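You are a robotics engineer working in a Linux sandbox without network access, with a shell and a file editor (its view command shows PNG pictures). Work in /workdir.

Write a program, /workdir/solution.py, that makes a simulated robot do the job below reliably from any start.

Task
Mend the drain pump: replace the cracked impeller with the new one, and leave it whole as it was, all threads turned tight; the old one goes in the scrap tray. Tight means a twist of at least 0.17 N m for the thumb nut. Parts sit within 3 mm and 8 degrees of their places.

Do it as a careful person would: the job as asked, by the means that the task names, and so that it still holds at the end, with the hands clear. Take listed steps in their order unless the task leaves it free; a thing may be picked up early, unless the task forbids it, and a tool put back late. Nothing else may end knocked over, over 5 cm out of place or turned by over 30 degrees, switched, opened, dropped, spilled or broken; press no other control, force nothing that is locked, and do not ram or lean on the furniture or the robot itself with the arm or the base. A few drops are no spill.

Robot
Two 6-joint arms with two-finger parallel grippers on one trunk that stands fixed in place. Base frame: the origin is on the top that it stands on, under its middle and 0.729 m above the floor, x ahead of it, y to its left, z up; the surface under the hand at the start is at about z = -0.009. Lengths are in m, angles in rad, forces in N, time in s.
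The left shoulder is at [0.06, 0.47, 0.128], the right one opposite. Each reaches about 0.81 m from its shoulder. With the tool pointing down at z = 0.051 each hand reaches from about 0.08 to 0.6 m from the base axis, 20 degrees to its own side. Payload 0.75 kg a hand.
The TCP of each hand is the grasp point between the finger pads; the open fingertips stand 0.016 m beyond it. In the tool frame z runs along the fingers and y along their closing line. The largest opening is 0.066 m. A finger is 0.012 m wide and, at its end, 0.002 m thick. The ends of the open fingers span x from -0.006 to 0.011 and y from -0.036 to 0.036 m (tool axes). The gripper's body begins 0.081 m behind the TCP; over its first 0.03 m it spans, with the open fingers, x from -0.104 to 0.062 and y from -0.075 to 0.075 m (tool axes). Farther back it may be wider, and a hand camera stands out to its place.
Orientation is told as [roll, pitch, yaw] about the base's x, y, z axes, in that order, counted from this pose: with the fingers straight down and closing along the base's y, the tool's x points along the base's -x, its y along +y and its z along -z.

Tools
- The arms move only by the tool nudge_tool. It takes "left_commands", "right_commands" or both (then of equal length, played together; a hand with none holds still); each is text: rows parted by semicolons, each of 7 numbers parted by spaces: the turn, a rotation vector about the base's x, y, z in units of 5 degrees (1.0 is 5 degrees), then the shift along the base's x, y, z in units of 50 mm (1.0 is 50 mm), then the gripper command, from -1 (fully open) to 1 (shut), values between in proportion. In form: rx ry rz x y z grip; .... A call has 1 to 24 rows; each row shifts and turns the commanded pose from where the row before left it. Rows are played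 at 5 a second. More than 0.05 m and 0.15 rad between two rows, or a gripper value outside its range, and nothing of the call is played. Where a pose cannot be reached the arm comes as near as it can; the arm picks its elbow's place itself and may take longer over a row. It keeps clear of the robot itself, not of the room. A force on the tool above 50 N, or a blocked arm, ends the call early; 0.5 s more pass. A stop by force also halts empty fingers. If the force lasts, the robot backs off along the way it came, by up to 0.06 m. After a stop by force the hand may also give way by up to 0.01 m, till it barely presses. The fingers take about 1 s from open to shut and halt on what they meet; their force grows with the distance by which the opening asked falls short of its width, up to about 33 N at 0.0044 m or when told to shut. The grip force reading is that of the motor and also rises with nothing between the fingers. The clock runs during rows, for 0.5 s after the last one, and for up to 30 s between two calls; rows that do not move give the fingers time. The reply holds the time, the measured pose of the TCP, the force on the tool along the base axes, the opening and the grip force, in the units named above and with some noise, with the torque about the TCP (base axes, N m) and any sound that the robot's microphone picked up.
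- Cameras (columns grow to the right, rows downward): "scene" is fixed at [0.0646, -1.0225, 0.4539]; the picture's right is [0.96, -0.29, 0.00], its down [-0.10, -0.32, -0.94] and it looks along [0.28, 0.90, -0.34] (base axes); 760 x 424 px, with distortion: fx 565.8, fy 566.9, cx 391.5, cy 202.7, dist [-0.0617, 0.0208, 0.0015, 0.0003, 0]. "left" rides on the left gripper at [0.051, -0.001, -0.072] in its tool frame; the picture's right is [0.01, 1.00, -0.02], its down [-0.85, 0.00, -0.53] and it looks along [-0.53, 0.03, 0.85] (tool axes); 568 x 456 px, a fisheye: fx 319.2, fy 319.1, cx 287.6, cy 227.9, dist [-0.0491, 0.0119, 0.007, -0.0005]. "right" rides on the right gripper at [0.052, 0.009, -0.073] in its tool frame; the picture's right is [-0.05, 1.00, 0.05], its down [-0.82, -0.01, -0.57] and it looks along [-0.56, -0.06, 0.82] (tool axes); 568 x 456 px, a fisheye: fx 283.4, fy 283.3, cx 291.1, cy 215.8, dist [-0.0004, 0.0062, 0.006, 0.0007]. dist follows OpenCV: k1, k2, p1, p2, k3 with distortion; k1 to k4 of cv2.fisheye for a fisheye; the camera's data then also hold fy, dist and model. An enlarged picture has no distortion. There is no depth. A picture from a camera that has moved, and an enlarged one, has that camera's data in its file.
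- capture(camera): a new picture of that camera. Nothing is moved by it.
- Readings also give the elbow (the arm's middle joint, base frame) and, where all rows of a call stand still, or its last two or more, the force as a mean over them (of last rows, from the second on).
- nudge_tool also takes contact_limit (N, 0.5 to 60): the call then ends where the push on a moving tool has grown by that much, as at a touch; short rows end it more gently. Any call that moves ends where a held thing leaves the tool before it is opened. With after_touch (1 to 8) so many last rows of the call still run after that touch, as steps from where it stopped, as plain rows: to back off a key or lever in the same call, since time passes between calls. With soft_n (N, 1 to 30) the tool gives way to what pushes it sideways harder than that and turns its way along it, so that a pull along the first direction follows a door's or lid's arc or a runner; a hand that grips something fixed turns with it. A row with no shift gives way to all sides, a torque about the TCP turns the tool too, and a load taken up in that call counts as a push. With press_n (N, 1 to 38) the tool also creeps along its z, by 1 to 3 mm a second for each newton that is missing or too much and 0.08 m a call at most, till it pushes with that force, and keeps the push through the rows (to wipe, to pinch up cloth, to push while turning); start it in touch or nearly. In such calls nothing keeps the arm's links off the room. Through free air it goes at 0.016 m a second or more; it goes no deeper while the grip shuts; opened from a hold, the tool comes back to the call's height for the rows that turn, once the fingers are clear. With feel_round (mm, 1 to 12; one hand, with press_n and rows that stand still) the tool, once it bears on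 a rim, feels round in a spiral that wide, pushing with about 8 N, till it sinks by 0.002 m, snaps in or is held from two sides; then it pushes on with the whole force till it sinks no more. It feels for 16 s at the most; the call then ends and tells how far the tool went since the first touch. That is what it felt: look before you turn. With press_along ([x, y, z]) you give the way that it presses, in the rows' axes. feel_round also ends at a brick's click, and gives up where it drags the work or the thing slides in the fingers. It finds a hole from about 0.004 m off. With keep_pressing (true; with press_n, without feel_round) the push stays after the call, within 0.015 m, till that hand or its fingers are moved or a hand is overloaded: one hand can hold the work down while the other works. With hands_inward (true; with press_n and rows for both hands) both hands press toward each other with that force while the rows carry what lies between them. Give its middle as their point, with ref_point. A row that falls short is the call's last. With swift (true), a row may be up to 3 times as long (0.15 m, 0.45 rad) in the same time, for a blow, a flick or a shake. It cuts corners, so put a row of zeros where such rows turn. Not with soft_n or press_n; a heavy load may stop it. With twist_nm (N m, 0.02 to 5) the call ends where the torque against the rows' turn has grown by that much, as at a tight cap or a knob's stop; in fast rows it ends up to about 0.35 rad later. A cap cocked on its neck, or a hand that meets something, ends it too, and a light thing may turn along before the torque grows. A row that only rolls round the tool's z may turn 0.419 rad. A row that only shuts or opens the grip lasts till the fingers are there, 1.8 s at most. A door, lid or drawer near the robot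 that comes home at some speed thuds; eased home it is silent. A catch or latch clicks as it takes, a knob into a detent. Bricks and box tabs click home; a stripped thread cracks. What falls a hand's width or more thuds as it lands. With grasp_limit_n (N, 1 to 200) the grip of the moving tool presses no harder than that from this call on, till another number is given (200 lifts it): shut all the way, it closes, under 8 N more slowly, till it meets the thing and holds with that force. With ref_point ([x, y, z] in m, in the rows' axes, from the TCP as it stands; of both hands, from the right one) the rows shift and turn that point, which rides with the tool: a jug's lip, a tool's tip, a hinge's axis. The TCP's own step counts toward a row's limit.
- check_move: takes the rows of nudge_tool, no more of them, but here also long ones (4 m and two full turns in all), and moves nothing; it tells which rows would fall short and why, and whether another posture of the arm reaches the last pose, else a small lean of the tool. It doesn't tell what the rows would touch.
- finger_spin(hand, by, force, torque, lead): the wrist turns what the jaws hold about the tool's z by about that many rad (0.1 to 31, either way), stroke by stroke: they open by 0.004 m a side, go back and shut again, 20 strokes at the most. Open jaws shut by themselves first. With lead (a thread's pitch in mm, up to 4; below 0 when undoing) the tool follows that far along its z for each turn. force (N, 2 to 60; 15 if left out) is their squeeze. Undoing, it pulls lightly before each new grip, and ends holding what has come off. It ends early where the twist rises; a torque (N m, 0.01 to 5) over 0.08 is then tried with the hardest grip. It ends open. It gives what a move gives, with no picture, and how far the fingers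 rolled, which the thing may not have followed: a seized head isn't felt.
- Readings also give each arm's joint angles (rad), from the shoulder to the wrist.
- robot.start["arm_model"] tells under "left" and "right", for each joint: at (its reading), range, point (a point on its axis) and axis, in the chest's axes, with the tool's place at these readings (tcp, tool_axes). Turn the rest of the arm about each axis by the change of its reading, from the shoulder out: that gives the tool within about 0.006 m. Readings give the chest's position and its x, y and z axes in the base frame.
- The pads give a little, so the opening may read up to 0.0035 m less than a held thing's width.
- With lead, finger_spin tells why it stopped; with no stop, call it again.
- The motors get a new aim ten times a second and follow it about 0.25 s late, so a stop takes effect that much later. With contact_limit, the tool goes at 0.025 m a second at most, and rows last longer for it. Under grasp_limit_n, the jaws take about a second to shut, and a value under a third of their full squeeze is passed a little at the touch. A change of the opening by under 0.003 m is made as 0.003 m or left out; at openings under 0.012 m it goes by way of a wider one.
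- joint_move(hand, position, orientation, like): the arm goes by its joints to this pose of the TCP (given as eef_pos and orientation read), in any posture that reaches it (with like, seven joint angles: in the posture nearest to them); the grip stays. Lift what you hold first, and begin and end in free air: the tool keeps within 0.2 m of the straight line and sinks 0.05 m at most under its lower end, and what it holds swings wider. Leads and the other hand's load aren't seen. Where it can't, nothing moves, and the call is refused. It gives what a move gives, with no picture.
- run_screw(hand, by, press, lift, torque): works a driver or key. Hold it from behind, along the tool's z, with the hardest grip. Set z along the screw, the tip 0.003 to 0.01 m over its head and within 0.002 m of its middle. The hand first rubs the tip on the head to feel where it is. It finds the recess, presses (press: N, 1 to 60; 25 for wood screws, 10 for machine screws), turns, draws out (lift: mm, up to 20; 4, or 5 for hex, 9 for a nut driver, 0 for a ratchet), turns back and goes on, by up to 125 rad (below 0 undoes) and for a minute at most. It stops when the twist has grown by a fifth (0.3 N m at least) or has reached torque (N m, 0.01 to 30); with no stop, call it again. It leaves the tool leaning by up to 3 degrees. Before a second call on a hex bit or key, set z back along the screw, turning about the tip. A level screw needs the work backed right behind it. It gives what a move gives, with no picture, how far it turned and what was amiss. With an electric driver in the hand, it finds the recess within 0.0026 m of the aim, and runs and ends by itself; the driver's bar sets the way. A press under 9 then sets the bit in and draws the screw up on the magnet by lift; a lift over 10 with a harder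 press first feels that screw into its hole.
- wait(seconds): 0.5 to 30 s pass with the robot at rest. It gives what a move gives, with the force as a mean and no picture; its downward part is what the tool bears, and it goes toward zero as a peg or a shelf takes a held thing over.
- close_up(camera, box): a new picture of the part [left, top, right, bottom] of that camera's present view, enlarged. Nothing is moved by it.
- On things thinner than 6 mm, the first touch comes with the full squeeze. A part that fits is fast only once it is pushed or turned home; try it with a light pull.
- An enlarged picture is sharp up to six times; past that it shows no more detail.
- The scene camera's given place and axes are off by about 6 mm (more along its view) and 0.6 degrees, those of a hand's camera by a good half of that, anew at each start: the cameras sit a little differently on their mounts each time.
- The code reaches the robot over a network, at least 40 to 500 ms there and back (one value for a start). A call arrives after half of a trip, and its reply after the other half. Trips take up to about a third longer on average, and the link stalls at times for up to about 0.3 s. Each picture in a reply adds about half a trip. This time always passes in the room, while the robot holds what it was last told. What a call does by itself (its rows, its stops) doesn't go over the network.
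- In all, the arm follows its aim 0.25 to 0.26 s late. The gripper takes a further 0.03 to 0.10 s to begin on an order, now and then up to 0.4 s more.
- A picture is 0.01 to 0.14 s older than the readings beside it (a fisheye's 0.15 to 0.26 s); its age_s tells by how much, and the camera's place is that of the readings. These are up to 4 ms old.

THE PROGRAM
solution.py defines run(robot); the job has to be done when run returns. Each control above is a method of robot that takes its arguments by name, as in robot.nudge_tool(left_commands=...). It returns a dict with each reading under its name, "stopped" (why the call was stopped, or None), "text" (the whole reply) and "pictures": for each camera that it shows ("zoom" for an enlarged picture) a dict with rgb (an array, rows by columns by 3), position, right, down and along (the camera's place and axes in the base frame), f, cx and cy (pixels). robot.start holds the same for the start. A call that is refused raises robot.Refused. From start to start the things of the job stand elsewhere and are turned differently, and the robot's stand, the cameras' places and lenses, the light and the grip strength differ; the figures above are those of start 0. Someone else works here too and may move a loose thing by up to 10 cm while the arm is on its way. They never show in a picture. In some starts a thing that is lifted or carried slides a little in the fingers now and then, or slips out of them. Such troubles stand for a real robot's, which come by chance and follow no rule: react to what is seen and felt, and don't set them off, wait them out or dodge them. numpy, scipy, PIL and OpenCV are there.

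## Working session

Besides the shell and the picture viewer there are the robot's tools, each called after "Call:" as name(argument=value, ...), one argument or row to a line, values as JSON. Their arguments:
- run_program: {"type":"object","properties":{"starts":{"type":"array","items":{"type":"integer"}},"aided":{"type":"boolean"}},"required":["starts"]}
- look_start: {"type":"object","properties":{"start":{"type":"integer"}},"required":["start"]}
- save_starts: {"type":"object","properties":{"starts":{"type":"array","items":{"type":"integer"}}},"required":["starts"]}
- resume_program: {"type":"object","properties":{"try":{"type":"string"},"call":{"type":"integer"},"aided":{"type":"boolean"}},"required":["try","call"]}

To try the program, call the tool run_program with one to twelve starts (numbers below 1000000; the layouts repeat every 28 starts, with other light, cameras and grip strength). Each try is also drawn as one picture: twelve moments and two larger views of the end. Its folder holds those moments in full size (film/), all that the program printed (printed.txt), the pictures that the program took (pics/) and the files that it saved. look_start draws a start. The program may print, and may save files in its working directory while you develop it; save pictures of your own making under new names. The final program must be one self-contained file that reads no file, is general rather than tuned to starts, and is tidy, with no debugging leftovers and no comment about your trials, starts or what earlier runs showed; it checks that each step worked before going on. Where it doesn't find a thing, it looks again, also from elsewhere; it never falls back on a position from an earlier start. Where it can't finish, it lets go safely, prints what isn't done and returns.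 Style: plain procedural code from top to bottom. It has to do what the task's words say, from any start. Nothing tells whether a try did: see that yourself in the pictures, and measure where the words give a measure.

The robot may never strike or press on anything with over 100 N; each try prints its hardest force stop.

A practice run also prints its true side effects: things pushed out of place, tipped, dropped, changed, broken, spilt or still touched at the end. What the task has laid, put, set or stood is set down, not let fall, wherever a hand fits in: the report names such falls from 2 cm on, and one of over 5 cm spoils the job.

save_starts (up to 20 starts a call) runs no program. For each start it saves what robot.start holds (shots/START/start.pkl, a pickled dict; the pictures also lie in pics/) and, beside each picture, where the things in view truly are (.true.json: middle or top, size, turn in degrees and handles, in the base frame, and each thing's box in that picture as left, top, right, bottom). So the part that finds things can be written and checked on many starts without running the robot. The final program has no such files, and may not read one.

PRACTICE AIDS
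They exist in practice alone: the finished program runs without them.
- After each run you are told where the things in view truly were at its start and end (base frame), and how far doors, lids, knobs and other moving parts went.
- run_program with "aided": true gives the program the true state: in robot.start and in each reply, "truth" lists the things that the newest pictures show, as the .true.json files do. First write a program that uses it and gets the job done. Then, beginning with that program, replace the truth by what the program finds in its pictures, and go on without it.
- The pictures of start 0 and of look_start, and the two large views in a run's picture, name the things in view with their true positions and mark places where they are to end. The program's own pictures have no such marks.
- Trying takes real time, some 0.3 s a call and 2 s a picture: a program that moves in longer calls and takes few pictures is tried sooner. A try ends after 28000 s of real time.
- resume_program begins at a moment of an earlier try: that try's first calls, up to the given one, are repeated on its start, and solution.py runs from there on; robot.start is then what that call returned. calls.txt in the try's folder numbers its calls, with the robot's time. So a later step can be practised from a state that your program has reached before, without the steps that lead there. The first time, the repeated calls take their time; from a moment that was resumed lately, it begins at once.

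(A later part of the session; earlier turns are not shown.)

```bash
cd /workdir && cat src/e_look.py src/f_find.py
```

```text
# ---------------------------------------------------------------- looking with the hands' cameras

# How far a fit may stray from its guess: across, in height, in tilt and in turn.
FREE = (0.02, 0.02, 5 * DEG, 5 * DEG)


def mm(job):
    """The length, in metres, of a model's millimetre."""
    return job["x"][SCALE] * MM


def pump_pose(job, x=None):
    place = (job["x"] if x is None else x)[PUMP]
    return level(place[:3], place[3])


def pump_shape(job, without=()):
    pieces = list(MOTOR)
    for name in job["fitted"]:
        if name not in without:
            pieces += placed(PARTS[name]["pieces"], pose(PARTS[name]["seat"]))
    return shape(pieces, job["x"][SCALE])


def part_shape(job, name):
    return shape(TRAY) if name == "tray" else shape(PARTS[name]["pieces"], job["x"][SCALE])


def seat(job, name):
    return pump_pose(job) @ pose(np.array(PARTS[name]["seat"]) * mm(job))


def zoom(job, arm, points, margin):
    """An enlarged picture of these points (camera frame) and the margin round them."""
    points = points[points[:, 2] > 0.02]
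    if not len(points):
        points = np.array([[0, 0, 0.1]])
    flat, extra = points[:, :2] / points[:, 2:], margin / points[:, 2:]
    low, high = np.clip((flat - extra).min(axis=0), -1.2, 1.0), np.clip((flat + extra).max(axis=0), -1.0, 1.2)
    corners = pixels(arm["lens"], np.array([[a[0], b[1], 1] for a in (low, high) for b in (low, high)]))
    first = np.array([corners[:2, 0].max(), corners[::2, 1].max()])
    last = np.array([corners[2:, 0].min(), corners[1::2, 1].min()])
    frame = np.array(arm["lens"]["rgb"].shape[1::-1]) - 1
    first = np.clip(np.minimum(first, (first + last) / 2 - 20), 0, frame - 40)
    last = np.clip(last, first + 40, frame)
    reply = job["robot"].close_up(camera=arm["name"], box=[int(v) for v in np.r_[first, last]])
    return prepared(reply["pictures"]["zoom"])


def in_the_way(job, arm, held=True, pump=None):
    """What may hide a thing from the hand's camera: the fingers, what they hold, and the pump."""
    back = inv(camera_mount(job, arm))
    blockers = [(finger_shape(arm["gap"]), back)]
    if held and arm["holds"]:
        blockers.append((part_shape(job, arm["holds"]), back @ arm["hold"]))
    if pump:
        blockers.append((pump, inv(camera_pose(job, arm)) @ pump_pose(job)))
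    return blockers


def calibrate_camera(job, arm):
    """Finds the camera's true place on the hand from the outline of the fingers."""
    for gap, yaw in ((WIDEST, 0.0), (0.05, -0.6), (WIDEST, -1.2)):
        glide(job, arm, [hand((0.22, 0.24 * arm["side"], 0.28), yaw * arm["side"])])
        set_fingers(job, arm, gap)
        back, fingers = inv(arm["camera"]), finger_shape(arm["gap"])
        picture = zoom(job, arm, apply(back, fingers["edges"][:, :3][fingers["edges"][:, 2] > 0]), 0.012)
        guesses = [shifted(back, UP * depth * MM) for depth in range(-24, 25, 2)]
        fits = search(picture, fingers, guesses, UP, 0.015, (), (4 * MM, 4 * MM, 0.12 * DEG, 0.12 * DEG), keep=4)
        if fits and fits[0]["score"] > 0.75:
            show(job, "fingers", picture, fingers, fits[0])  #D
            log("camera", minus(inv(fits[0]["pose"]), arm["camera"]) * 1000)  #D
            arm["camera"] = inv(fits[0]["pose"])
            return
    raise RuntimeError(f"the {arm['name']} camera does not show its fingers clearly")


def learn(job, arm, found, may_have_moved):
    """Corrects the calibration and the pump's place by a fit of the pump (a Kalman step)."""
    start, spread = job["x"], job["spread"].copy()
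    offsets = SLOTS[arm["name"]] + np.arange(6)
    spread[offsets, offsets] += 0.0003 ** 2

    def surprise(x):
        expected = inv(camera_pose(job, arm, x)) @ pump_pose(job, x)
        return minus(found["pose"], pose(expected[:3, 3] * start[SCALE] / x[SCALE], expected[:3, :3]))

    for loose in ([True] if may_have_moved else [False, True]):
        spread[PUMP, PUMP] += loose * np.diag([0.02, 0.02, 0.0001, 0.2]) ** 2
        x = start
        for _ in range(3):
            miss = surprise(x)
            H = np.transpose([(miss - surprise(x + step)) / 1e-6 for step in 1e-6 * np.eye(len(x))])
            noise = np.linalg.inv(found["info"] + np.eye(6)) + 0.0007 ** 2 * H[:, offsets] @ H[:, offsets].T
            weight = np.linalg.inv(H @ spread @ H.T + noise)
            miss = miss + H @ (x - start)
            x = start + spread @ H.T @ weight @ miss
        log("   learn", arm["name"], loose, "chi %.1f" % (miss @ weight @ miss), "pump", x[PUMP].round(4), "scale %.4f" % x[SCALE], (x[offsets] * 1000).round(0))  #D
        if miss @ weight @ miss < 60:
            spread -= spread @ H.T @ weight @ H @ spread
            job["x"], job["spread"] = x, (spread + spread.T) / 2
            return True
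    return False


def look_at_pump(job, arm, span=0.008, may_have_moved=True, without=()):
    """Looks for the pump within span of where it was. Gives the picture if it is there."""
    model, blockers = pump_shape(job, without), in_the_way(job, arm)
    view, was = inv(camera_pose(job, arm)), pump_pose(job)
    picture = zoom(job, arm, apply(view @ was, model["edges"][:, :3]), span)
    tiles = np.arange(-(span // 0.05), span // 0.05 + 1) * 0.06
    turns = np.arange(-1, 2) * 2.5 if span < 0.015 else np.arange(-7, 8) * 6
    guesses = [view @ shifted(was, (x, y, 0)) @ level((0, 0, 0), turn * DEG) for x in tiles for y in tiles for turn in turns]
    fits = search(picture, model, guesses, view[:3, 2], min(span, 0.04), blockers, FREE, 2 if span < 0.015 else 6)
    if fits and span >= 0.015:
        fits = [fit(picture, model, fits[0]["pose"], blockers, tie(UP, *FREE))]
    if fits: show(job, "pump", picture, model, fits[0], blockers)  #D
    if fits and fits[0]["score"] > 0.55 and fits[0]["count"] > (100 if may_have_moved else 50) and learn(job, arm, fits[0], may_have_moved):
        return picture
    return None


def calibrate_arm(job, arm):
    """Looks at the pump from several sides, which shows how the joints' readings are off and how large the parts are."""
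    side, seen = arm["side"], 0
    for x, y, z, yaw in ((0.0, 0.11, 0.27, 0.2), (-0.05, 0.05, 0.21, -0.5), (0.03, 0.08, 0.21, 1.6),
                         (0.0, 0.04, 0.185, 0.5), (-0.02, 0.08, 0.25, 0.9), (0.02, 0.1, 0.23, 0.0)):
        if seen < 4:
            glide(job, arm, [hand(pump_pose(job)[:3, 3] + (x, y * side, z), -yaw * side)])
            seen += bool(look_at_pump(job, arm, 0.012 if seen > 1 else 0.035, False) or look_at_pump(job, arm, 0.11))
    if seen < 4:
        raise RuntimeError(f"the {arm['name']} camera does not show the pump clearly")


# ---------------------------------------------------------------- finding loose things and free places

LOOSE = (0.01, 0.008, 10 * DEG, 10 * DEG)
HELD = (3 * MM, 3 * MM, 4 * DEG, 4 * DEG)
BOARD = 0.011
TWINS = {"old impeller": "new impeller", "new impeller": "old impeller", "left nut": "right nut", "right nut": "left nut"}


def travel(job, arm, goal):
    """Goes to goal at a height at which the fingers, and what they hold, clear the pump."""
    now = tool_pose(job, arm)
    hang = max(FINGERTIP, arm["hold"][2, 3] if arm["holds"] else 0)
    top = max([STUD_TOP] + [PARTS[name]["seat"][2] + PARTS[name]["top"] for name in job["fitted"]])
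    height = pump_pose(job)[2, 3] + top * mm(job) + hang + 0.018
    if size(goal[:2, 3] - now[:2, 3]) < 0.012 and size(minus(goal, now)[3:]) < 0.15:
        height = 0
    glide(job, arm, [shifted(T, UP * (height - T[2, 3])) for T in (now, goal) if T[2, 3] < height - 0.003] + [goal])


def rest(job, arm):
    goal = hand((0.2, 0.3 * arm["side"], 0.29), -0.7 * arm["side"])
    if size(minus(goal, tool_pose(job, arm))[:3]) > 0.03:
        travel(job, arm, goal)


def take_turn(job, name):
    """The arm of that name, with the other one out of its way."""
    rest(job, job["arms"]["left" if name == "right" else "right"])
    return job["arms"][name]


def overlook(job, arm, spot, reach):
    """A picture from high above of what lies within reach of a spot on the table."""
    yaw = heading(arm, spot)
    x, y = np.clip(spot[:2] - 0.05 * rot(UP * yaw)[:2, 0], (0.12, -0.3), (0.33, 0.3))
    travel(job, arm, hand((x, arm["side"] * max(arm["side"] * y, 0.02), 0.28), yaw))
    if not arm["holds"]:
        set_fingers(job, arm, WIDEST)
    return zoom(job, arm, apply(inv(camera_pose(job, arm)), spot + ring(reach, 0, count=12)[:, :3]), 0)


def see_pump(job, arm, without=()):
    """Brings the pump's place up to date; a pump that is far from where it was interrupts the step."""
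    was = pump_pose(job)
    if not (look_at_pump(job, arm, without=without) or look_at_pump(job, arm, 0.035, without=without)):
        raise InterruptedError("the pump is not to be seen in its place")
    if size(minus(pump_pose(job), was) * [1, 1, 1, 0.05, 0.05, 0.05]) > 0.012:
        raise InterruptedError("the pump has moved")


def find_pump(job, arm):
    for x, y in ((0, 0.03), (-0.06, 0.1), (0.06, 0.1)):
        overlook(job, arm, pump_pose(job)[:3, 3] + (x, y * arm["side"], 0), 0.1)
        if look_at_pump(job, arm) or look_at_pump(job, arm, 0.11):
            return
    raise RuntimeError("the pump cannot be found standing upright")


def turned(T, name, span, step):
    """T turned about its own axis by up to span each way, as far as its symmetry tells turns apart."""
    turns = PARTS[name]["turns"] if name in PARTS else 2
    span = min(span, np.pi / turns) if turns else 0
    count = int(np.ceil(span / step))
    return [T @ level((0, 0, 0), angle) for angle in np.linspace(-span, span, 2 * count + 1)]


def radius_of(model):
    return float(np.linalg.norm(model["edges"][:, :2], axis=1).max())


def match(job, arm, name, guesses, span, turn, slack, picture=None):
    """The best fit of a thing within span and turn of the guessed poses; "at" is its pose in the base frame."""
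    model, view = part_shape(job, name), inv(camera_pose(job, arm))
    blockers, up = in_the_way(job, arm, arm["holds"] != name, pump_shape(job, [name])), view[:3, 2]
    picture = picture or zoom(job, arm, apply(view @ guesses[0], model["edges"][:, :3]), span)
    radius = radius_of(model) * picture["f"] / max((view @ guesses[0])[2, 3], 0.03)
    cell = int(np.clip(radius / 22, 2, 6))
    starts = [view @ T for guess in guesses for T in turned(guess, name, turn, 1.8 * cell / radius)]
    fits = search(picture, model, starts, up, span, blockers, slack, 3 + len(guesses) // 2, cell)
    if fits and "nut" in name and radius > 90:
        model = shape(KNURLED_NUT, job["x"][SCALE])
        starts = [fits[0]["pose"] @ level((0, 0, 0), angle * DEG) for angle in range(0, 360, 3)]
        fits = search(picture, model, starts, up, 1.2 * MM, blockers, slack)
    if not fits:
        return {"score": 0.0, "at": guesses[0], "picture": picture}
    starts = [pose(fits[0]["pose"][:3, 3] * far, fits[0]["pose"][:3, :3]) for far in (0.97, 0.985, 1, 1.015, 1.03)]
    best = max(fits[:1] + search(picture, model, starts, up, 1 * MM, blockers, slack, 5, 2), key=lambda f: f["score"])
    show(job, name, picture, model, best, blockers)  #D
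    share = min(best["count"] / (0.2 * len(model["edges"])), 1)
    return dict(best, at=inv(view) @ best["pose"], score=best["score"] * share, picture=picture)


def tint(colours):
    logs = np.log(np.asarray(colours, float) + 10)
    return logs - logs.mean(axis=-1, keepdims=True)


def is_twin(job, name, found):
    """Whether a match is the other part of the same shape: the other nut by its place, an impeller by its colour."""
    other = TWINS.get(name)
    if "impeller" in name:
        hub = pixels(found["picture"], apply(found["pose"], ring(5.7, 21)[:, :3] * mm(job)))
        seen = np.median(tint(sample(found["picture"]["rgb"], hub)), axis=0)
        own = job["tints"].setdefault(name, seen)
        if other in job["tints"] and size(seen - job["tints"][other]) < size(seen - own) - 0.1:
            return True
    return other in job["lying"] and size(found["at"][:2, 3] - job["lying"][other][:2, 3]) < 0.012


def locate(job, arm, name, T, span=0.012):
    """Looks whether a loose thing lies within span of T, flat or aslant, and notes how it lies."""
    found = match(job, arm, name, [T], span, 8 * DEG, LOOSE)
    if found["score"] < 0.7:
        flat = level(np.r_[T[:2, 3], pump_pose(job)[2, 3]], yaw_of(T))
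        slants = [plus(flat, np.r_[-UP * 0.003, axis]) for axis in ring(0.38, 0, count=8)[:, :3]] * (name != "tray")
        again = match(job, arm, name, [flat, shifted(flat, -UP * BOARD)] + slants, span, 30 * DEG, LOOSE, found["picture"])
        found = max(found, again, key=lambda f: f["score"])
    log("   locate", name, "%.2f" % found["score"], found["at"][:3, 3].round(4), "yaw %.1f tilt %.1f" % (yaw_of(found["at"]) / DEG, tilt_of(found["at"]) / DEG))  #D
    if found["score"] < 0.55 or is_twin(job, name, found):
        return False
    job["lying"][name] = found["at"] if tilt_of(found["at"]) > 3 * DEG else level(found["at"][:3, 3], yaw_of(found["at"]))
    return True


def hunt(job, arm, name, last):
    """Searches the table for a loose thing, first round the pose last and then farther off."""
    model, z = part_shape(job, name), pump_pose(job)[2, 3]
    spots = [np.array([x, y * arm["side"], z]) for x in (0.08, 0.22, 0.36) for y in (0.0, 0.15, 0.3)]
    for spot in [np.r_[last[:2, 3], z]] + sorted(spots, key=lambda s: size(s - last[:3, 3])):
        picture = overlook(job, arm, spot, 0.12 + radius_of(model))
        view, blockers = inv(camera_pose(job, arm)), in_the_way(job, arm, pump=pump_shape(job))
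        radius = radius_of(model) * picture["f"] / apply(view, spot)[2]
        tiles = [level(spot + (x, y, 0), yaw_of(last)) for x in (-0.09, -0.03, 0.03, 0.09) for y in (-0.09, -0.03, 0.03, 0.09)]
        cell = 2 if radius < 40 else 3
        starts = [view @ T for tile in tiles for T in turned(tile, name, np.pi, 2.5 * cell / radius)]
        tried = []
        for found in search(picture, model, starts, view[:3, 2], 0.035, blockers, LOOSE, 24, cell):
            T = inv(view) @ found["pose"]
            if found["score"] > 0.25 and len(tried) < 4 and all(size(T[:3, 3] - other) > 0.012 for other in tried):
                show(job, "hunt " + name, picture, model, found, blockers)  #D
                tried.append(T[:3, 3])
                if locate(job, arm, name, T):
                    return
    raise RuntimeError(f"the {name} cannot be found lying upright")


def see_hold(job, arm):
    """Measures how the held part sits in the fingers."""
    name, tool = arm["holds"], tool_pose(job, arm)
    found = match(job, arm, name, [tool @ arm["hold"]], 5 * MM, 3 * DEG, HELD)
    if found["score"] < 0.65:
        pads = tool @ pose(UP * 0.011)
        slid = [pads @ pose(UP * down * MM, rot((0, angle * DEG, 0))) @ inv(pads) @ tool @ arm["hold"]
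                for down in (0, 4) for angle in (0, -7, 7, -14, 14, -22, 22)]
        found = max(found, match(job, arm, name, slid, 8 * MM, 9 * DEG, HELD), key=lambda f: f["score"])
    if found["score"] < 0.5:
        raise InterruptedError(f"the {name} is not to be seen in the fingers")
    log("   hold", name, (minus(inv(tool) @ found["at"], arm["hold"]) * 1000).round(1))  #D
    arm["hold"] = inv(tool) @ found["at"]


def see_seated(job, arm, name, height=0.0):
    """The pose, counted from its seat, of a part that is about height above it. None if it is not there."""
    guesses = [shifted(seat(job, name), UP * (height + more * MM)) for more in (0, -2, 2, 4)]
    found = match(job, arm, name, guesses, 4 * MM, 30 * DEG if "impeller" in name else 2 * DEG, HELD)
    T = inv(seat(job, name)) @ found["at"]
    log("   seated", name, "%.2f" % found["score"], (T[:3, 3] * 1000).round(2), "yaw %.1f tilt %.1f" % (yaw_of(T) / DEG, tilt_of(T) / DEG))  #D
    return T if found["score"] > 0.5 and size(T[:2, 3]) < 3 * MM and not is_twin(job, name, found) else None


def see_studs(job, arm, name):
    """A part's seat in the pump's frame as its studs show it; the loose parts round them may sit a little aside."""
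    home = pose(np.array(PARTS[name]["seat"]) * mm(job))
    model = shape([p for side in STUDS if side * home[1, 3] >= 0 for p in STUDS[side]], job["x"][SCALE])
    T, blockers = inv(camera_pose(job, arm)) @ pump_pose(job), in_the_way(job, arm)
    blockers += [(part_shape(job, other), inv(camera_pose(job, arm)) @ seat(job, other)) for other in job["fitted"]]
    picture = zoom(job, arm, apply(T, model["edges"][model["edges"][:, 2] > 0.1, :3]), 0.012)
    fits = search(picture, model, [T], T[:3, 2], 2 * MM, blockers, (2 * MM, 0.1 * MM, 0.01 * DEG, 1 * DEG))
    if fits: show(job, "studs", picture, model, fits[0], blockers); log("   studs", (minus(inv(T) @ fits[0]["pose"] @ home, home) * 1000).round(2))  #D
    return inv(T) @ fits[0]["pose"] @ home if fits and fits[0]["score"] > 0.5 else home


def obstacles(job, name):
    """Points on the mast, the pump and the loose things, but for the one named."""
    points = [ring(0.04 if z < 0.09 else 0.025, z, count=16)[:, :3] for z in np.arange(0, 0.3, 0.02)]
    points.append(apply(pump_pose(job), pump_shape(job, [name])["edges"][::2, :3]))
    points += [apply(T, part_shape(job, other)["edges"][::2, :3]) for other, T in job["lying"].items() if other != name]
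    return np.vstack(points)


def clearance(points, tool, gap):
    """How far the fingers, the camera and the gripper's body stay from these points."""
    own, half = apply(inv(tool), points) / MM, gap / 2 / MM
    boxes = [(-8, 12, half + 9, -2, 15.8), (-15, 16, half + 19, -24, -2), (-30, 24, half + 42, -81, -24),
             (25, 80, 28, -100, -52), (-104, 62, 75, -200, -81)]
    outside = [np.maximum(np.maximum((x0, -y, z0) - own, own - (x1, y, z1)), 0) for x0, x1, y, z0, z1 in boxes]
    return float(np.linalg.norm(outside, axis=2).min()) * MM


def grasp_pose(job, name, T, yaw, lean=0.0):
    """The tool's pose that has the part at T between the pads, the fingers pointing outward by lean."""
    tips = apply(T, UP * (PARTS[name]["tips"] * mm(job) + 0.004 * abs(lean)))
    R = swing(UP, T[:3, 2]) @ rot(UP * yaw) @ rot((0, -lean, 0)) @ FINGERS_DOWN
    return pose(tips, R) @ pose((-NUT_AXIS if "nut" in name else -PAD_MIDDLE, 0, -FINGERTIP))


def open_round(job, name):
    return min(PARTS[name]["width"] * mm(job) + 0.012, WIDEST)


def way_to_hold(job, arm, name, T):
    """The yaw and lean with which the hand best takes a part at T, so that it also reaches the part's seat."""
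    points, home = obstacles(job, name), seat(job, name)
    least = float(np.clip((distance(arm, home[:3, 3]) - 0.5) / 0.25, 0, 0.4)) * ("nut" not in name)
    if name in ("cover", "housing"):
        usual, turns = heading(arm, home[:3, 3]) + wrap(yaw_of(T) - yaw_of(home)), (0, -0.2, 0.2, -0.4, 0.4)
    elif name in job["fitted"]:
        usual, turns = yaw_of(home) - arm["side"] * 80 * DEG, (0,)
    else:
        usual, turns = heading(arm, T[:3, 3]), np.arange(-9, 10) * 0.3
    ways = []
    for turn in turns:
        for lean in (least, max(least, 0.15), max(least, 0.3)):
            room = clearance(points, grasp_pose(job, name, T, usual + turn, lean), open_round(job, name))
            ways.append((min(room / MM, 12) - abs(turn) - 8 * lean, usual + turn, lean, room))
    log("   way", name, np.round(max(ways), 3), "usual %.2f" % usual)  #D
    return max(ways)[1:]


def free_place(job, arm, name, wish):
    """A pose for a part on bare board, as near to wish (in the pump's frame) as there is room for it and the hand."""
    pump, cell = pump_pose(job), 0.004
    middle = apply(pump, (0, 0.17 * arm["side"], 0))
    picture = overlook(job, arm, middle, 0.17)
    steps = np.arange(-45, 46) * cell
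    grid = middle + np.stack(np.meshgrid(steps, steps, [0], indexing="ij"), axis=-1).reshape(-1, 3)
    points = apply(inv(camera_pose(job, arm)), grid)
    uv = pixels(picture, points)
    seen = ((uv > 0) & (uv < np.array(picture["rgb"].shape[1::-1]) - 1)).all(axis=1)
    for model, T in in_the_way(job, arm, pump=pump_shape(job)):
        seen &= ~hidden(model, apply(inv(T), points), inv(T)[:3, 3], 1 * MM)
    colours = sample(cv2.blur(picture["rgb"], (5, 5)), uv).astype(float)
    board = np.median(colours[seen & (np.abs(apply(inv(pump), grid)[:, :2]) < (0.1, 0.2)).all(axis=1)], axis=0)
    light = colours.sum(axis=1) / board.sum()
    bare = seen & (np.linalg.norm(tint(colours) - tint(board), axis=1) < 0.17) & (light > 0.45) & (light < 1.4)
    bare = np.pad(bare.reshape(len(steps), -1)[1:-1, 1:-1], 1).astype(np.uint8)
    room = cv2.distanceTransform(bare, cv2.DIST_L2, 5) * cell
    cv2.imwrite("d%04d_bare.jpg" % DEV["calls"], cv2.resize(np.hstack([colours.reshape(91, 91, 3), colours.reshape(91, 91, 3) * bare[..., None]])[::-1, ::-1, ::-1].astype(np.uint8), None, fx=3, fy=3))  #D
    outline, others = part_shape(job, name)["edges"][::4, :3], obstacles(job, name)
    ranked = []
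    for spot in grid[room.ravel() > 0.02][::3]:
        cells = np.clip(np.round((apply(level(spot - middle, yaw_of(pump)), outline)) / cell).astype(int) + 45, 0, 90)
        spare = min(room[cells[:, 0], cells[:, 1]].min(), 0.016)
        if spare > 0:
            ranked.append((size(spot - apply(pump, wish)) - 4 * spare, level(spot, yaw_of(pump))))
    yaw, lean, _ = way_to_hold(job, arm, name, seat(job, name))
    for _, T in sorted(ranked, key=lambda r: r[0]):
        if clearance(others, grasp_pose(job, name, T, yaw, lean), open_round(job, name)) > 0.012:
            log("   place", name, apply(inv(pump), T[:3, 3]).round(3))  #D
            return T, yaw
    raise RuntimeError(f"there is no free place for the {name}")
```

```bash
cd /workdir && cat src/g_handle.py src/h_nuts.py
```

```text
# ---------------------------------------------------------------- handling parts

def shut_on(job, arm, name, T):
    """Shuts the fingers on the part that lies at T."""
    set_fingers(job, arm, 0)
    state(job, arm, "shut")  #D
    if abs(arm["gap"] + 1.5 * MM - PARTS[name]["width"] * mm(job)) > 3.5 * MM:
        ease(job, arm, open_round(job, name))
        raise InterruptedError(f"the fingers missed the {name}")
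    arm["holds"], arm["hold"] = name, inv(tool_pose(job, arm)) @ T


def line_up(job, arm, goal, tip, height):
    """Brings the tool about height above goal, near enough for a descent to steer the rest."""
    for _ in range(3):
        miss = miss_of(job, arm, goal, tip)
        if size(miss[:2]) < 3 * MM and size(miss[3:5]) < 1.3 * DEG and abs(miss[5]) < 0.7 * DEG and -miss[2] > 0.6 * height:
            break
        glide(job, arm, [shifted(goal, UP * (height + 0.012)), shifted(goal, UP * height)])


def reach_down(job, arm, name, grasp):
    """Lowers the open fingers round a part."""
    line_up(job, arm, grasp, FINGERTIP, 0.032)
    if creep(job, arm, grasp, stride=0.009) > 2.5 * MM:
        raise InterruptedError(f"the fingers met something above the {name}")
    settle(job, arm, grasp, FINGERTIP, 1 * MM)


def back_off(job, arm):
    glide(job, arm, [shifted(tool_pose(job, arm), UP * 0.035)], pace=0.012)


def holding_at(arm, T, yaw):
    """The tool's pose that has the held part at T, turned as near to yaw as the part's symmetry allows."""
    turns = PARTS[arm["holds"]]["turns"]
    turn = wrap(yaw - hand_angles(arm, T @ inv(arm["hold"]))[0])
    return T @ level((0, 0, 0), turn - wrap(turn, 2 * np.pi / turns) if turns else turn) @ inv(arm["hold"])


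def pick_up(job, arm, name):
    for _ in range(5):
        T = job["lying"][name]
        yaw, lean, room = way_to_hold(job, arm, name, T)
        travel(job, arm, shifted(grasp_pose(job, name, T, yaw, lean), UP * 0.035))
        set_fingers(job, arm, open_round(job, name))
        if not locate(job, arm, name, T):
            hunt(job, arm, name, T)
        elif size(minus(job["lying"][name], T)[:3]) < 0.008 and T[:3, 2] @ job["lying"][name][:3, 2] > 0.998:
            reach_down(job, arm, name, grasp_pose(job, name, job["lying"][name], yaw, lean))
            shut_on(job, arm, name, job["lying"][name])
            del job["lying"][name]
            glide(job, arm, [shifted(tool_pose(job, arm), UP * 0.02)], pace=0.008)
            see_hold(job, arm)
            return
    raise InterruptedError(f"the {name} does not lie still")


def set_down(job, arm, T, yaw):
    name = arm["holds"]
    travel(job, arm, holding_at(arm, shifted(T, UP * 0.035), yaw))
    see_hold(job, arm)
    goal, foot = holding_at(arm, T, yaw), arm["hold"][2, 3]
    line_up(job, arm, goal, foot, 0.03)
    if creep(job, arm, shifted(goal, UP * 2 * MM), foot, 0.01) < 1 * MM:
        creep(job, arm, shifted(goal, -UP * 0.02), foot, 2.5 * MM, 3, 2 * MM)
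    job["lying"][name] = tool_pose(job, arm) @ arm["hold"]
    log("   set down", (minus(job["lying"][name], T)[:3] * 1000).round(1))  #D
    ease(job, arm, open_round(job, name))
    back_off(job, arm)
    if not locate(job, arm, name, job["lying"][name]):
        hunt(job, arm, name, job["lying"][name])


def draw_off(job, arm):
    """Lifts the held part off its shaft or studs, and makes sure that the pump stays behind."""
    name, start = arm["holds"], tool_pose(job, arm)
    ease(job, arm)
    clear = shifted(start, UP * (PARTS[name]["pin"] * mm(job) + 0.004 - (inv(seat(job, name)) @ start @ arm["hold"])[2, 3]))
    if "impeller" not in name:
        creep(job, arm, clear, stride=6 * MM, leeway=0.7 * MM)
    if tool_pose(job, arm)[2, 3] < clear[2, 3] - 1 * MM and drive(job, arm, clear, FINGERTIP, 26) > 1 * MM:
        raise InterruptedError(f"the {name} does not come off")
    job["fitted"].remove(name)
    see_hold(job, arm)


def reach_fitted(job, arm, name):
    """Lowers the open fingers round a part on the pump. Gives its pose, counted from its seat."""
    yaw, lean, _ = way_to_hold(job, arm, name, seat(job, name))
    set_fingers(job, arm, open_round(job, name))
    travel(job, arm, shifted(grasp_pose(job, name, seat(job, name), yaw, lean), UP * 0.035))
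    see_pump(job, arm)
    seated = see_seated(job, arm, name)
    if seated is None:
        raise InterruptedError(f"the {name} is not to be seen on the pump")
    seated = level(seated[:3, 3], yaw_of(seated))
    reach_down(job, arm, name, grasp_pose(job, name, seat(job, name) @ seated, yaw, lean))
    return seated


def take_off(job, arm, name):
    seated = reach_fitted(job, arm, name)
    if "nut" in name:
        unscrew(job, arm, name, seated[2, 3])
    else:
        shut_on(job, arm, name, seat(job, name) @ seated)
    draw_off(job, arm)


def put_on(job, arm):
    """Lowers the held part over its shaft or studs, down to its seat or, a nut, to the thread."""
    name = arm["holds"]
    pin, wide = PARTS[name]["pin"] * mm(job), name in ("cover", "housing")
    yaw = yaw_of(pump_pose(job)) - arm["side"] * 80 * DEG
    aside = wide * rot(UP * heading(arm, pump_pose(job)[:3, 3])) @ (0.0, -0.05 * arm["side"], 0)
    for x, y in ((0, 0), (0, 0), (0.7, 0), (-0.7, 0), (0, 0.7), (0, -0.7)):
        travel(job, arm, holding_at(arm, shifted(seat(job, name), aside + UP * (pin + 0.03)), yaw))
        see_pump(job, arm)
        home = see_studs(job, arm, name) @ pose((x * MM, y * MM, 0))
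        if wide:
            glide(job, arm, [holding_at(arm, shifted(seat(job, name), UP * (pin + height)), yaw) for height in (0.03, 0.022)])
            look_at_pump(job, arm, may_have_moved=False)
        see_hold(job, arm)
        goal, foot = holding_at(arm, pump_pose(job) @ home, yaw), arm["hold"][2, 3]
        line_up(job, arm, shifted(goal, UP * pin), foot, 0.02)
        if creep(job, arm, shifted(goal, UP * (pin - 5 * MM)), foot, 4.5 * MM) < 2 * MM:
            break
        ease(job, arm)
        back_off(job, arm)
    else:
        raise InterruptedError(f"the {name} does not go on")
    if "nut" in name:
        creep(job, arm, goal, foot, 2 * MM, 3, 1 * MM)
    else:
        creep(job, arm, shifted(goal, UP * 2 * MM), foot, 6 * MM, leeway=1 * MM)
        drive(job, arm, shifted(goal, -UP * 6 * MM), foot, 29 if "impeller" in name else 14)
    log("   put on", name, (miss_of(job, arm, goal, foot) * 1000).round(1))  #D
    job["fitted"].append(name)
    ease(job, arm, open_round(job, name))


# ---------------------------------------------------------------- the thumb nuts

PITCH = 1.0 * MM
FLAT = 24 * DEG
TIGHT = 0.28


def regrip_nut(job, arm, name, height, way):
    """Rolls the open hand back against way, looks how the nut stands on its stud and takes it by two flats. Gives its height."""
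    roll(job, arm, -way * (WRIST_END - 0.2))
    seated = see_seated(job, arm, name, height)
    if seated is None:
        see_pump(job, arm)
        seated = see_seated(job, arm, name, height)
    if seated is None:
        raise InterruptedError(f"the {name} is not to be seen on its stud")
    T = seat(job, name) @ level(seated[:3, 3], yaw_of(seated))
    turn = wrap(yaw_of(T) + FLAT - hand_angles(arm, tool_pose(job, arm))[0] - way * 0.1, np.pi / 4) + way * 0.1
    if abs(turn) > 0.05:
        roll(job, arm, wrist_angle(arm) + turn)
    settle(job, arm, grasp_pose(job, name, T, hand_angles(arm, tool_pose(job, arm))[0]), 0.012, 0.8 * MM)
    shut_on(job, arm, name, T)
    return seated[2, 3]


def turn_nut(job, arm, to, pace=0.4):
    roll(job, arm, to, PITCH * (to - wrist_angle(arm)) / (2 * np.pi), pace)


def unscrew(job, arm, name, height):
    """Undoes the nut between the open fingers till it rises no more, and ends holding it."""
    ease(job, arm)
    heights = []
    for _ in range(14):
        height = regrip_nut(job, arm, name, height, 1)
        heights.append(height)
        if len(heights) > 2 and height > 3.5 * MM and height - heights[-3] < 1.0 * PITCH:
            roll(job, arm, wrist_angle(arm) + 2)
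            return
        if len(heights) == 1:
            push(job, arm, 12)
            turn_nut(job, arm, wrist_angle(arm) + 0.6, pace=0.08)
            ease(job, arm)
        turn_nut(job, arm, WRIST_END)
        ease(job, arm, open_round(job, name))
    raise InterruptedError(f"the {name} does not come undone")


def steady_twist(job, arm):
    """The mean of several readings of the twist about the upright."""
    readings = []
    for _ in range(4):
        take_readings(job, job["robot"].wait(seconds=0.5))
        readings.append(arm["torque"][2])
    return float(np.mean(readings))


def tighten(job, arm, friction):
    """Turns the held nut on in small steps, bearing on it to keep the pump still. Whether it came tight in this stroke."""
    newtons, step, strained, facing = 12, 0.05, 0, yaw_of(pump_pose(job))
    push(job, arm, newtons)
    while wrist_angle(arm) - step > -WRIST_END - 0.1:
        turn_nut(job, arm, wrist_angle(arm) - step)
        twist = arm["torque"][2] - friction
        if twist > TIGHT and steady_twist(job, arm) - friction > TIGHT - 0.02:
            log("   TIGHT %.3f friction %.3f" % (steady_twist(job, arm) - friction, friction))  #D
            return True
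        step, strained = 0.2 if twist < 0.07 else 0.05, strained + (twist > 0.12)
        if twist > 0.12 and strained % 5 == 0:
            see_pump(job, arm)
            if wrap(facing - yaw_of(pump_pose(job))) > 4 * DEG:
                if newtons > 20:
                    raise RuntimeError(f"the pump turns along before the {arm['holds']} is tight")
                newtons, facing = newtons + 12, yaw_of(pump_pose(job))
                push(job, arm, newtons)
    return False


def screw_down(job, arm, name, height):
    """Runs the nut between the open fingers down its thread and turns it tight."""
    frictions = [0.08]
    for _ in range(14):
        height, tight = regrip_nut(job, arm, name, height, -1), False
        if height > 1.9 * PITCH:
            push(job, arm, 3)
            turn_nut(job, arm, -WRIST_END)
            frictions.append(arm["torque"][2])
        else:
            tight = tighten(job, arm, np.median(frictions))
        ease(job, arm, open_round(job, name))
        if tight:
            return
    raise InterruptedError(f"the {name} does not run down its thread")
```

```bash
cd /workdir && cat src/y_job.py src/z_dev.py; cat tr.py; cat mont.py
```

```text
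# ---------------------------------------------------------------- the job

def new_job(robot):
    start = robot.start
    spread = np.diag(ARM_SPREAD * 2 + [0.03, 0.1, 0.1, 0.008, 0.5]) ** 2
    job = {"robot": robot, "arms": {}, "x": np.r_[np.zeros(36), 0.96, 0.25, 0.0, 0.005, 0.0], "spread": spread,
           "fitted": ["old impeller", "housing", "cover", "left nut", "right nut"], "lying": {}, "places": {}, "tints": {}}
    chest = pose(start["chest position"], squared(np.transpose(start["chest axes"])))
    for name, side in (("left", 1), ("right", -1)):
        model = start["arm_model"][name]
        job["arms"][name] = {"name": name, "side": side, "model": model, "chest": chest, "lens": start["pictures"][name],
                             "shoulder": apply(chest, model["point"][1]), "trim": np.zeros(6), "lead": np.zeros(6),
                             "grip": -1.0, "holds": None, "hold": None}
    take_readings(job, start)
    for arm in job["arms"].values():
        lens = arm["lens"]
        arm["camera"] = inv(arm["read"]) @ pose(lens["position"], squared(np.c_[lens["right"], lens["down"], lens["along"]]))
    return job


def survey(job):
    """Calibrates both arms on the pump, and finds the new impeller and the tray."""
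    left, right = job["arms"]["left"], job["arms"]["right"]
    for arm in (left, right):
        aim_anew(job, arm)
        calibrate_camera(job, arm)
    for x, y, yaw in ((0.22, -0.12, 0.3), (0.16, -0.06, 0.8), (0.3, -0.1, 1.3)):
        glide(job, right, [hand((x, y, 0.3), yaw, (0.15, 0.35, 0))])
        if look_at_pump(job, right, 0.11):
            break
    else:
        raise RuntimeError("the pump cannot be found")
    calibrate_arm(job, right)
    hunt(job, right, "new impeller", pump_pose(job) @ pose((-0.07, -0.14, 0)))
    hunt(job, right, "tray", pump_pose(job) @ pose((0.04, -0.22, 0)))
    calibrate_arm(job, take_turn(job, "left"))


def take(job, arm, name):
    """Gets a part into the hand, from wherever it is."""
    if name in job["fitted"]:
        take_off(job, arm, name)
    elif name in job["lying"]:
        pick_up(job, arm, name)


def lay_aside(job, arm, name):
    if name not in job["places"]:
        job["places"][name] = free_place(job, arm, name, ASIDE[name])
    take(job, arm, name)
    set_down(job, arm, *job["places"][name])


def scrap(job, arm, name):
    take(job, arm, name)
    overlook(job, arm, job["lying"]["tray"][:3, 3], 0.1)
    if not locate(job, arm, "tray", job["lying"]["tray"]):
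        hunt(job, arm, "tray", job["lying"]["tray"])
    tray = job["lying"]["tray"]
    yaw = np.pi / 2 + wrap(yaw_of(tray), np.pi)
    set_down(job, arm, level(np.r_[tray[:2, 3] - (0.008, 0), pump_pose(job)[2, 3] + 0.004], 0), yaw)


def refit(job, arm, name):
    if "nut" in name and name in job["fitted"]:
        screw_down(job, arm, name, reach_fitted(job, arm, name)[2, 3])
    else:
        take(job, arm, name)
        put_on(job, arm)
        if "nut" in name:
            screw_down(job, arm, name, 5 * MM)
    back_off(job, arm)
    see_pump(job, arm)
    seated = see_seated(job, arm, name)
    if seated is None or size(seated[:3, 3]) > 2 * MM or tilt_of(seated) > 4 * DEG:
        raise InterruptedError(f"the {name} does not sit in its place")


def recover(job, arm, name):
    """After an interruption: brings the hand clear, and finds out anew where the pump and the part are."""
    aim_anew(job, arm)
    last = tool_pose(job, arm) @ arm["hold"] if arm["holds"] else job["lying"].get(name, seat(job, name))
    if not arm["holds"] or name in job["fitted"] or not gripping(job, arm):
        ease(job, arm, open_round(job, name))
    back_off(job, arm)
    find_pump(job, arm)
    if not arm["holds"]:
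        job["lying"].pop(name, None)
        job["fitted"] = [other for other in job["fitted"] if other != name]
        if any(see_seated(job, arm, name, height * MM) is not None for height in range(0, int(PARTS[name]["pin"]), 8)):
            job["fitted"].append(name)
        else:
            hunt(job, arm, name, last)


ASIDE = {"left nut": (0.1, 0.14, 0), "right nut": (0.09, -0.1, 0), "cover": (0.04, 0.21, 0), "housing": (-0.05, 0.2, 0)}
STEPS = [(lay_aside, "left", "left nut"), (lay_aside, "right", "right nut"), (lay_aside, "left", "cover"),
         (lay_aside, "left", "housing"), (scrap, "right", "old impeller"), (refit, "right", "new impeller"),
         (refit, "left", "housing"), (refit, "left", "cover"), (refit, "left", "left nut"), (refit, "right", "right nut")]


def run(robot):
    robot = Counted(robot)  #D
    job = new_job(robot)
    try:
        if "done" not in job:
            survey(job)
            job["done"] = 0
        for step, side, name in STEPS[job["done"]:]:
            checkpoint(job, "s%d" % job["done"])  #D
            arm = take_turn(job, side)
            for attempt in range(4):
                try:
                    if attempt:
                        checkpoint(job, "r%d.%d" % (job["done"], attempt))  #D
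                        recover(job, arm, name)
                    step(job, arm, name)
                    break
                except (InterruptedError, robot.Refused) as trouble:
                    print(f"{name}: {trouble}")
                    log("TROUBLE", name, trouble)  #D
            else:
                raise RuntimeError("too many interruptions")
            job["done"] += 1
    except RuntimeError as trouble:
        print("Not done:", trouble)
    checkpoint(job, "end")  #D
    for arm in job["arms"].values():
        rest(job, arm)
import os, pickle, time, base64  #D
np.set_printoptions(precision=4, suppress=True, linewidth=200)  #D
DEV = {"n": 0, "calls": 0, "trace": [], "t0": time.time(), "truth": None}  #D
def log(*a):  #D
    with open("log.txt", "a") as f: print("[%d]" % DEV["calls"], *a, file=f)  #D
def trace(job, arm, reply):  #D
    DEV["trace"].append((DEV["calls"], arm["name"], arm["aim"].copy(), arm["q"].copy(), arm["force"], arm["torque"], arm["gap"], arm["holds"]))  #D
    extra = [l for l in reply["text"].split("\n") if not l.startswith(("left_", "right_", "chest", "clock", "left joints", "right joints"))]  #D
    if extra: log("TEXT", extra)  #D
def state(job, arm, tag=""):  #D
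    T = inv(pump_pose(job)) @ tool_pose(job, arm) @ pose((0, 0, FINGERTIP))  #D
    log("  *", tag, arm["name"], "tip", (T[:3, 3] / mm(job)).round(1), "lean", (T[:2, 2] / DEG).round(1), "F", arm["force"], "M", arm["torque"], "gap", arm["gap"], "lead", ((arm["aim"] - arm["q"] - sag(arm, arm["q"])) * 1000).round(0))  #D
def tell(*names):  #D
    for t in DEV["truth"] or []:  #D
        if any(n in t["name"] for n in names) and "centre" in t: log("   TRUE", t["name"], t["centre"], t.get("yaw"), t.get("tilt"), t.get("foot_top_z"), t["size"])  #D
def show(job, tag, picture, model, found, blockers=()):  #D
    DEV["n"] += 1  #D
    im = picture["rgb"][:, :, ::-1].copy()  #D
    rows = visible(picture, model, found["pose"], blockers)  #D
    if len(rows):  #D
        _, uv, n = projected(picture, rows, found["pose"]); o, st = edges_across(picture, uv, n, 3)  #D
        for (u, v), g in zip(uv, (st * (abs(o) < 1.3)).max(1) > .25): cv2.circle(im, (int(u * 16), int(v * 16)), 12, (0, 255, 0) if g else (0, 0, 255), -1, cv2.LINE_AA, 4)  #D
    name = "d%04d_%03d_%s" % (DEV["calls"], DEV["n"], tag.replace(" ", "_"))  #D
    cv2.putText(im, "%.2f %d" % (found["score"], found["count"]), (5, 40), 0, .7, (0, 255, 255), 2)  #D
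    cv2.imwrite(name + ".jpg", im, [cv2.IMWRITE_JPEG_QUALITY, 85])  #D
    meta = {k: picture[k] for k in ("f", "cx", "cy", "position")}  #D
    with open("views.pkl", "ab") as f: pickle.dump(dict(name=name, tag=tag, meta=meta, found=found, scale=job["x"][SCALE], fitted=list(job["fitted"]), blockers=[({k: m[k] for k in ("faces", "first")}, T) for m, T in blockers]), f)  #D
    log("  saw", name, "score %.2f" % found["score"], found["count"])  #D
def checkpoint(job, tag):  #D
    log("CHECKPOINT", tag, "real %.0f s" % (time.time() - DEV["t0"]))  #D
    keep = dict(job, robot=None, arms={k: dict(a, lens=dict(a["lens"], rgb=np.zeros(a["lens"]["rgb"].shape[:2] + (0,)))) for k, a in job["arms"].items()})  #D
    with open("states.pkl", "ab") as f: pickle.dump((DEV["calls"], tag, keep), f)  #D
    pickle.dump(DEV["trace"], open("trace.pkl", "wb"))  #D
class Counted:  #D
    def __init__(s, robot): s.r = robot; s.start = robot.start; s.Refused = robot.Refused  #D
    def __getattr__(s, k):  #D
        def f(**a):  #D
            DEV["calls"] += 1  #D
            r = getattr(s.r, k)(**a)  #D
            DEV["truth"] = r.get("truth")  #D
            return r  #D
        return f  #D
exec(open('/workdir/off.py').read())
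run,a,b=sys.argv[1],int(sys.argv[2]),int(sys.argv[3])
job=states(run)[-1][2]
tr=pickle.load(open(f'runs/{run}/trace.pkl','rb'));print(tr[-1][0])
prev={}
for c,n,aim,q,F,M,gap,h in tr:
    arm=job['arms'][n];arm['trim']=np.zeros(6)
    if a<=c<=b and n in prev:
        print(c,n[0],'daim',((aim-prev[n][0])*1000).round(1),'dq',((q-prev[n][1])*1000).round(1),'lead',((aim-q-sag(arm,q))*1000).round(1),'tau',(forward(arm,q)[1].T@np.r_[F,M]).round(1))
    prev[n]=(aim,q)
    if c==a: print(q);print(forward(arm,q)[1].round(2))
import sys
from PIL import Image, ImageDraw
# usage: mont.py out cols scale files...
out,cols,sc=sys.argv[1],int(sys.argv[2]),float(sys.argv[3])
fs=sys.argv[4:]
ims=[Image.open(f).convert('RGB') for f in fs]
ims=[i.resize((int(i.width*sc),int(i.height*sc)),Image.LANCZOS) for i in ims]
w=max(i.width for i in ims);h=max(i.height for i in ims)
W=Image.new('RGB',(w*cols,h*((len(ims)+cols-1)//cols)))
for k,i in enumerate(ims):
    W.paste(i,(k%cols*w,k//cols*h))
    ImageDraw.Draw(W).text((k%cols*w+3,k//cols*h+3),fs[k].replace('runs/','').replace('pics/','')[-34:],fill=(255,255,0))
W.save(out,quality=90)
```

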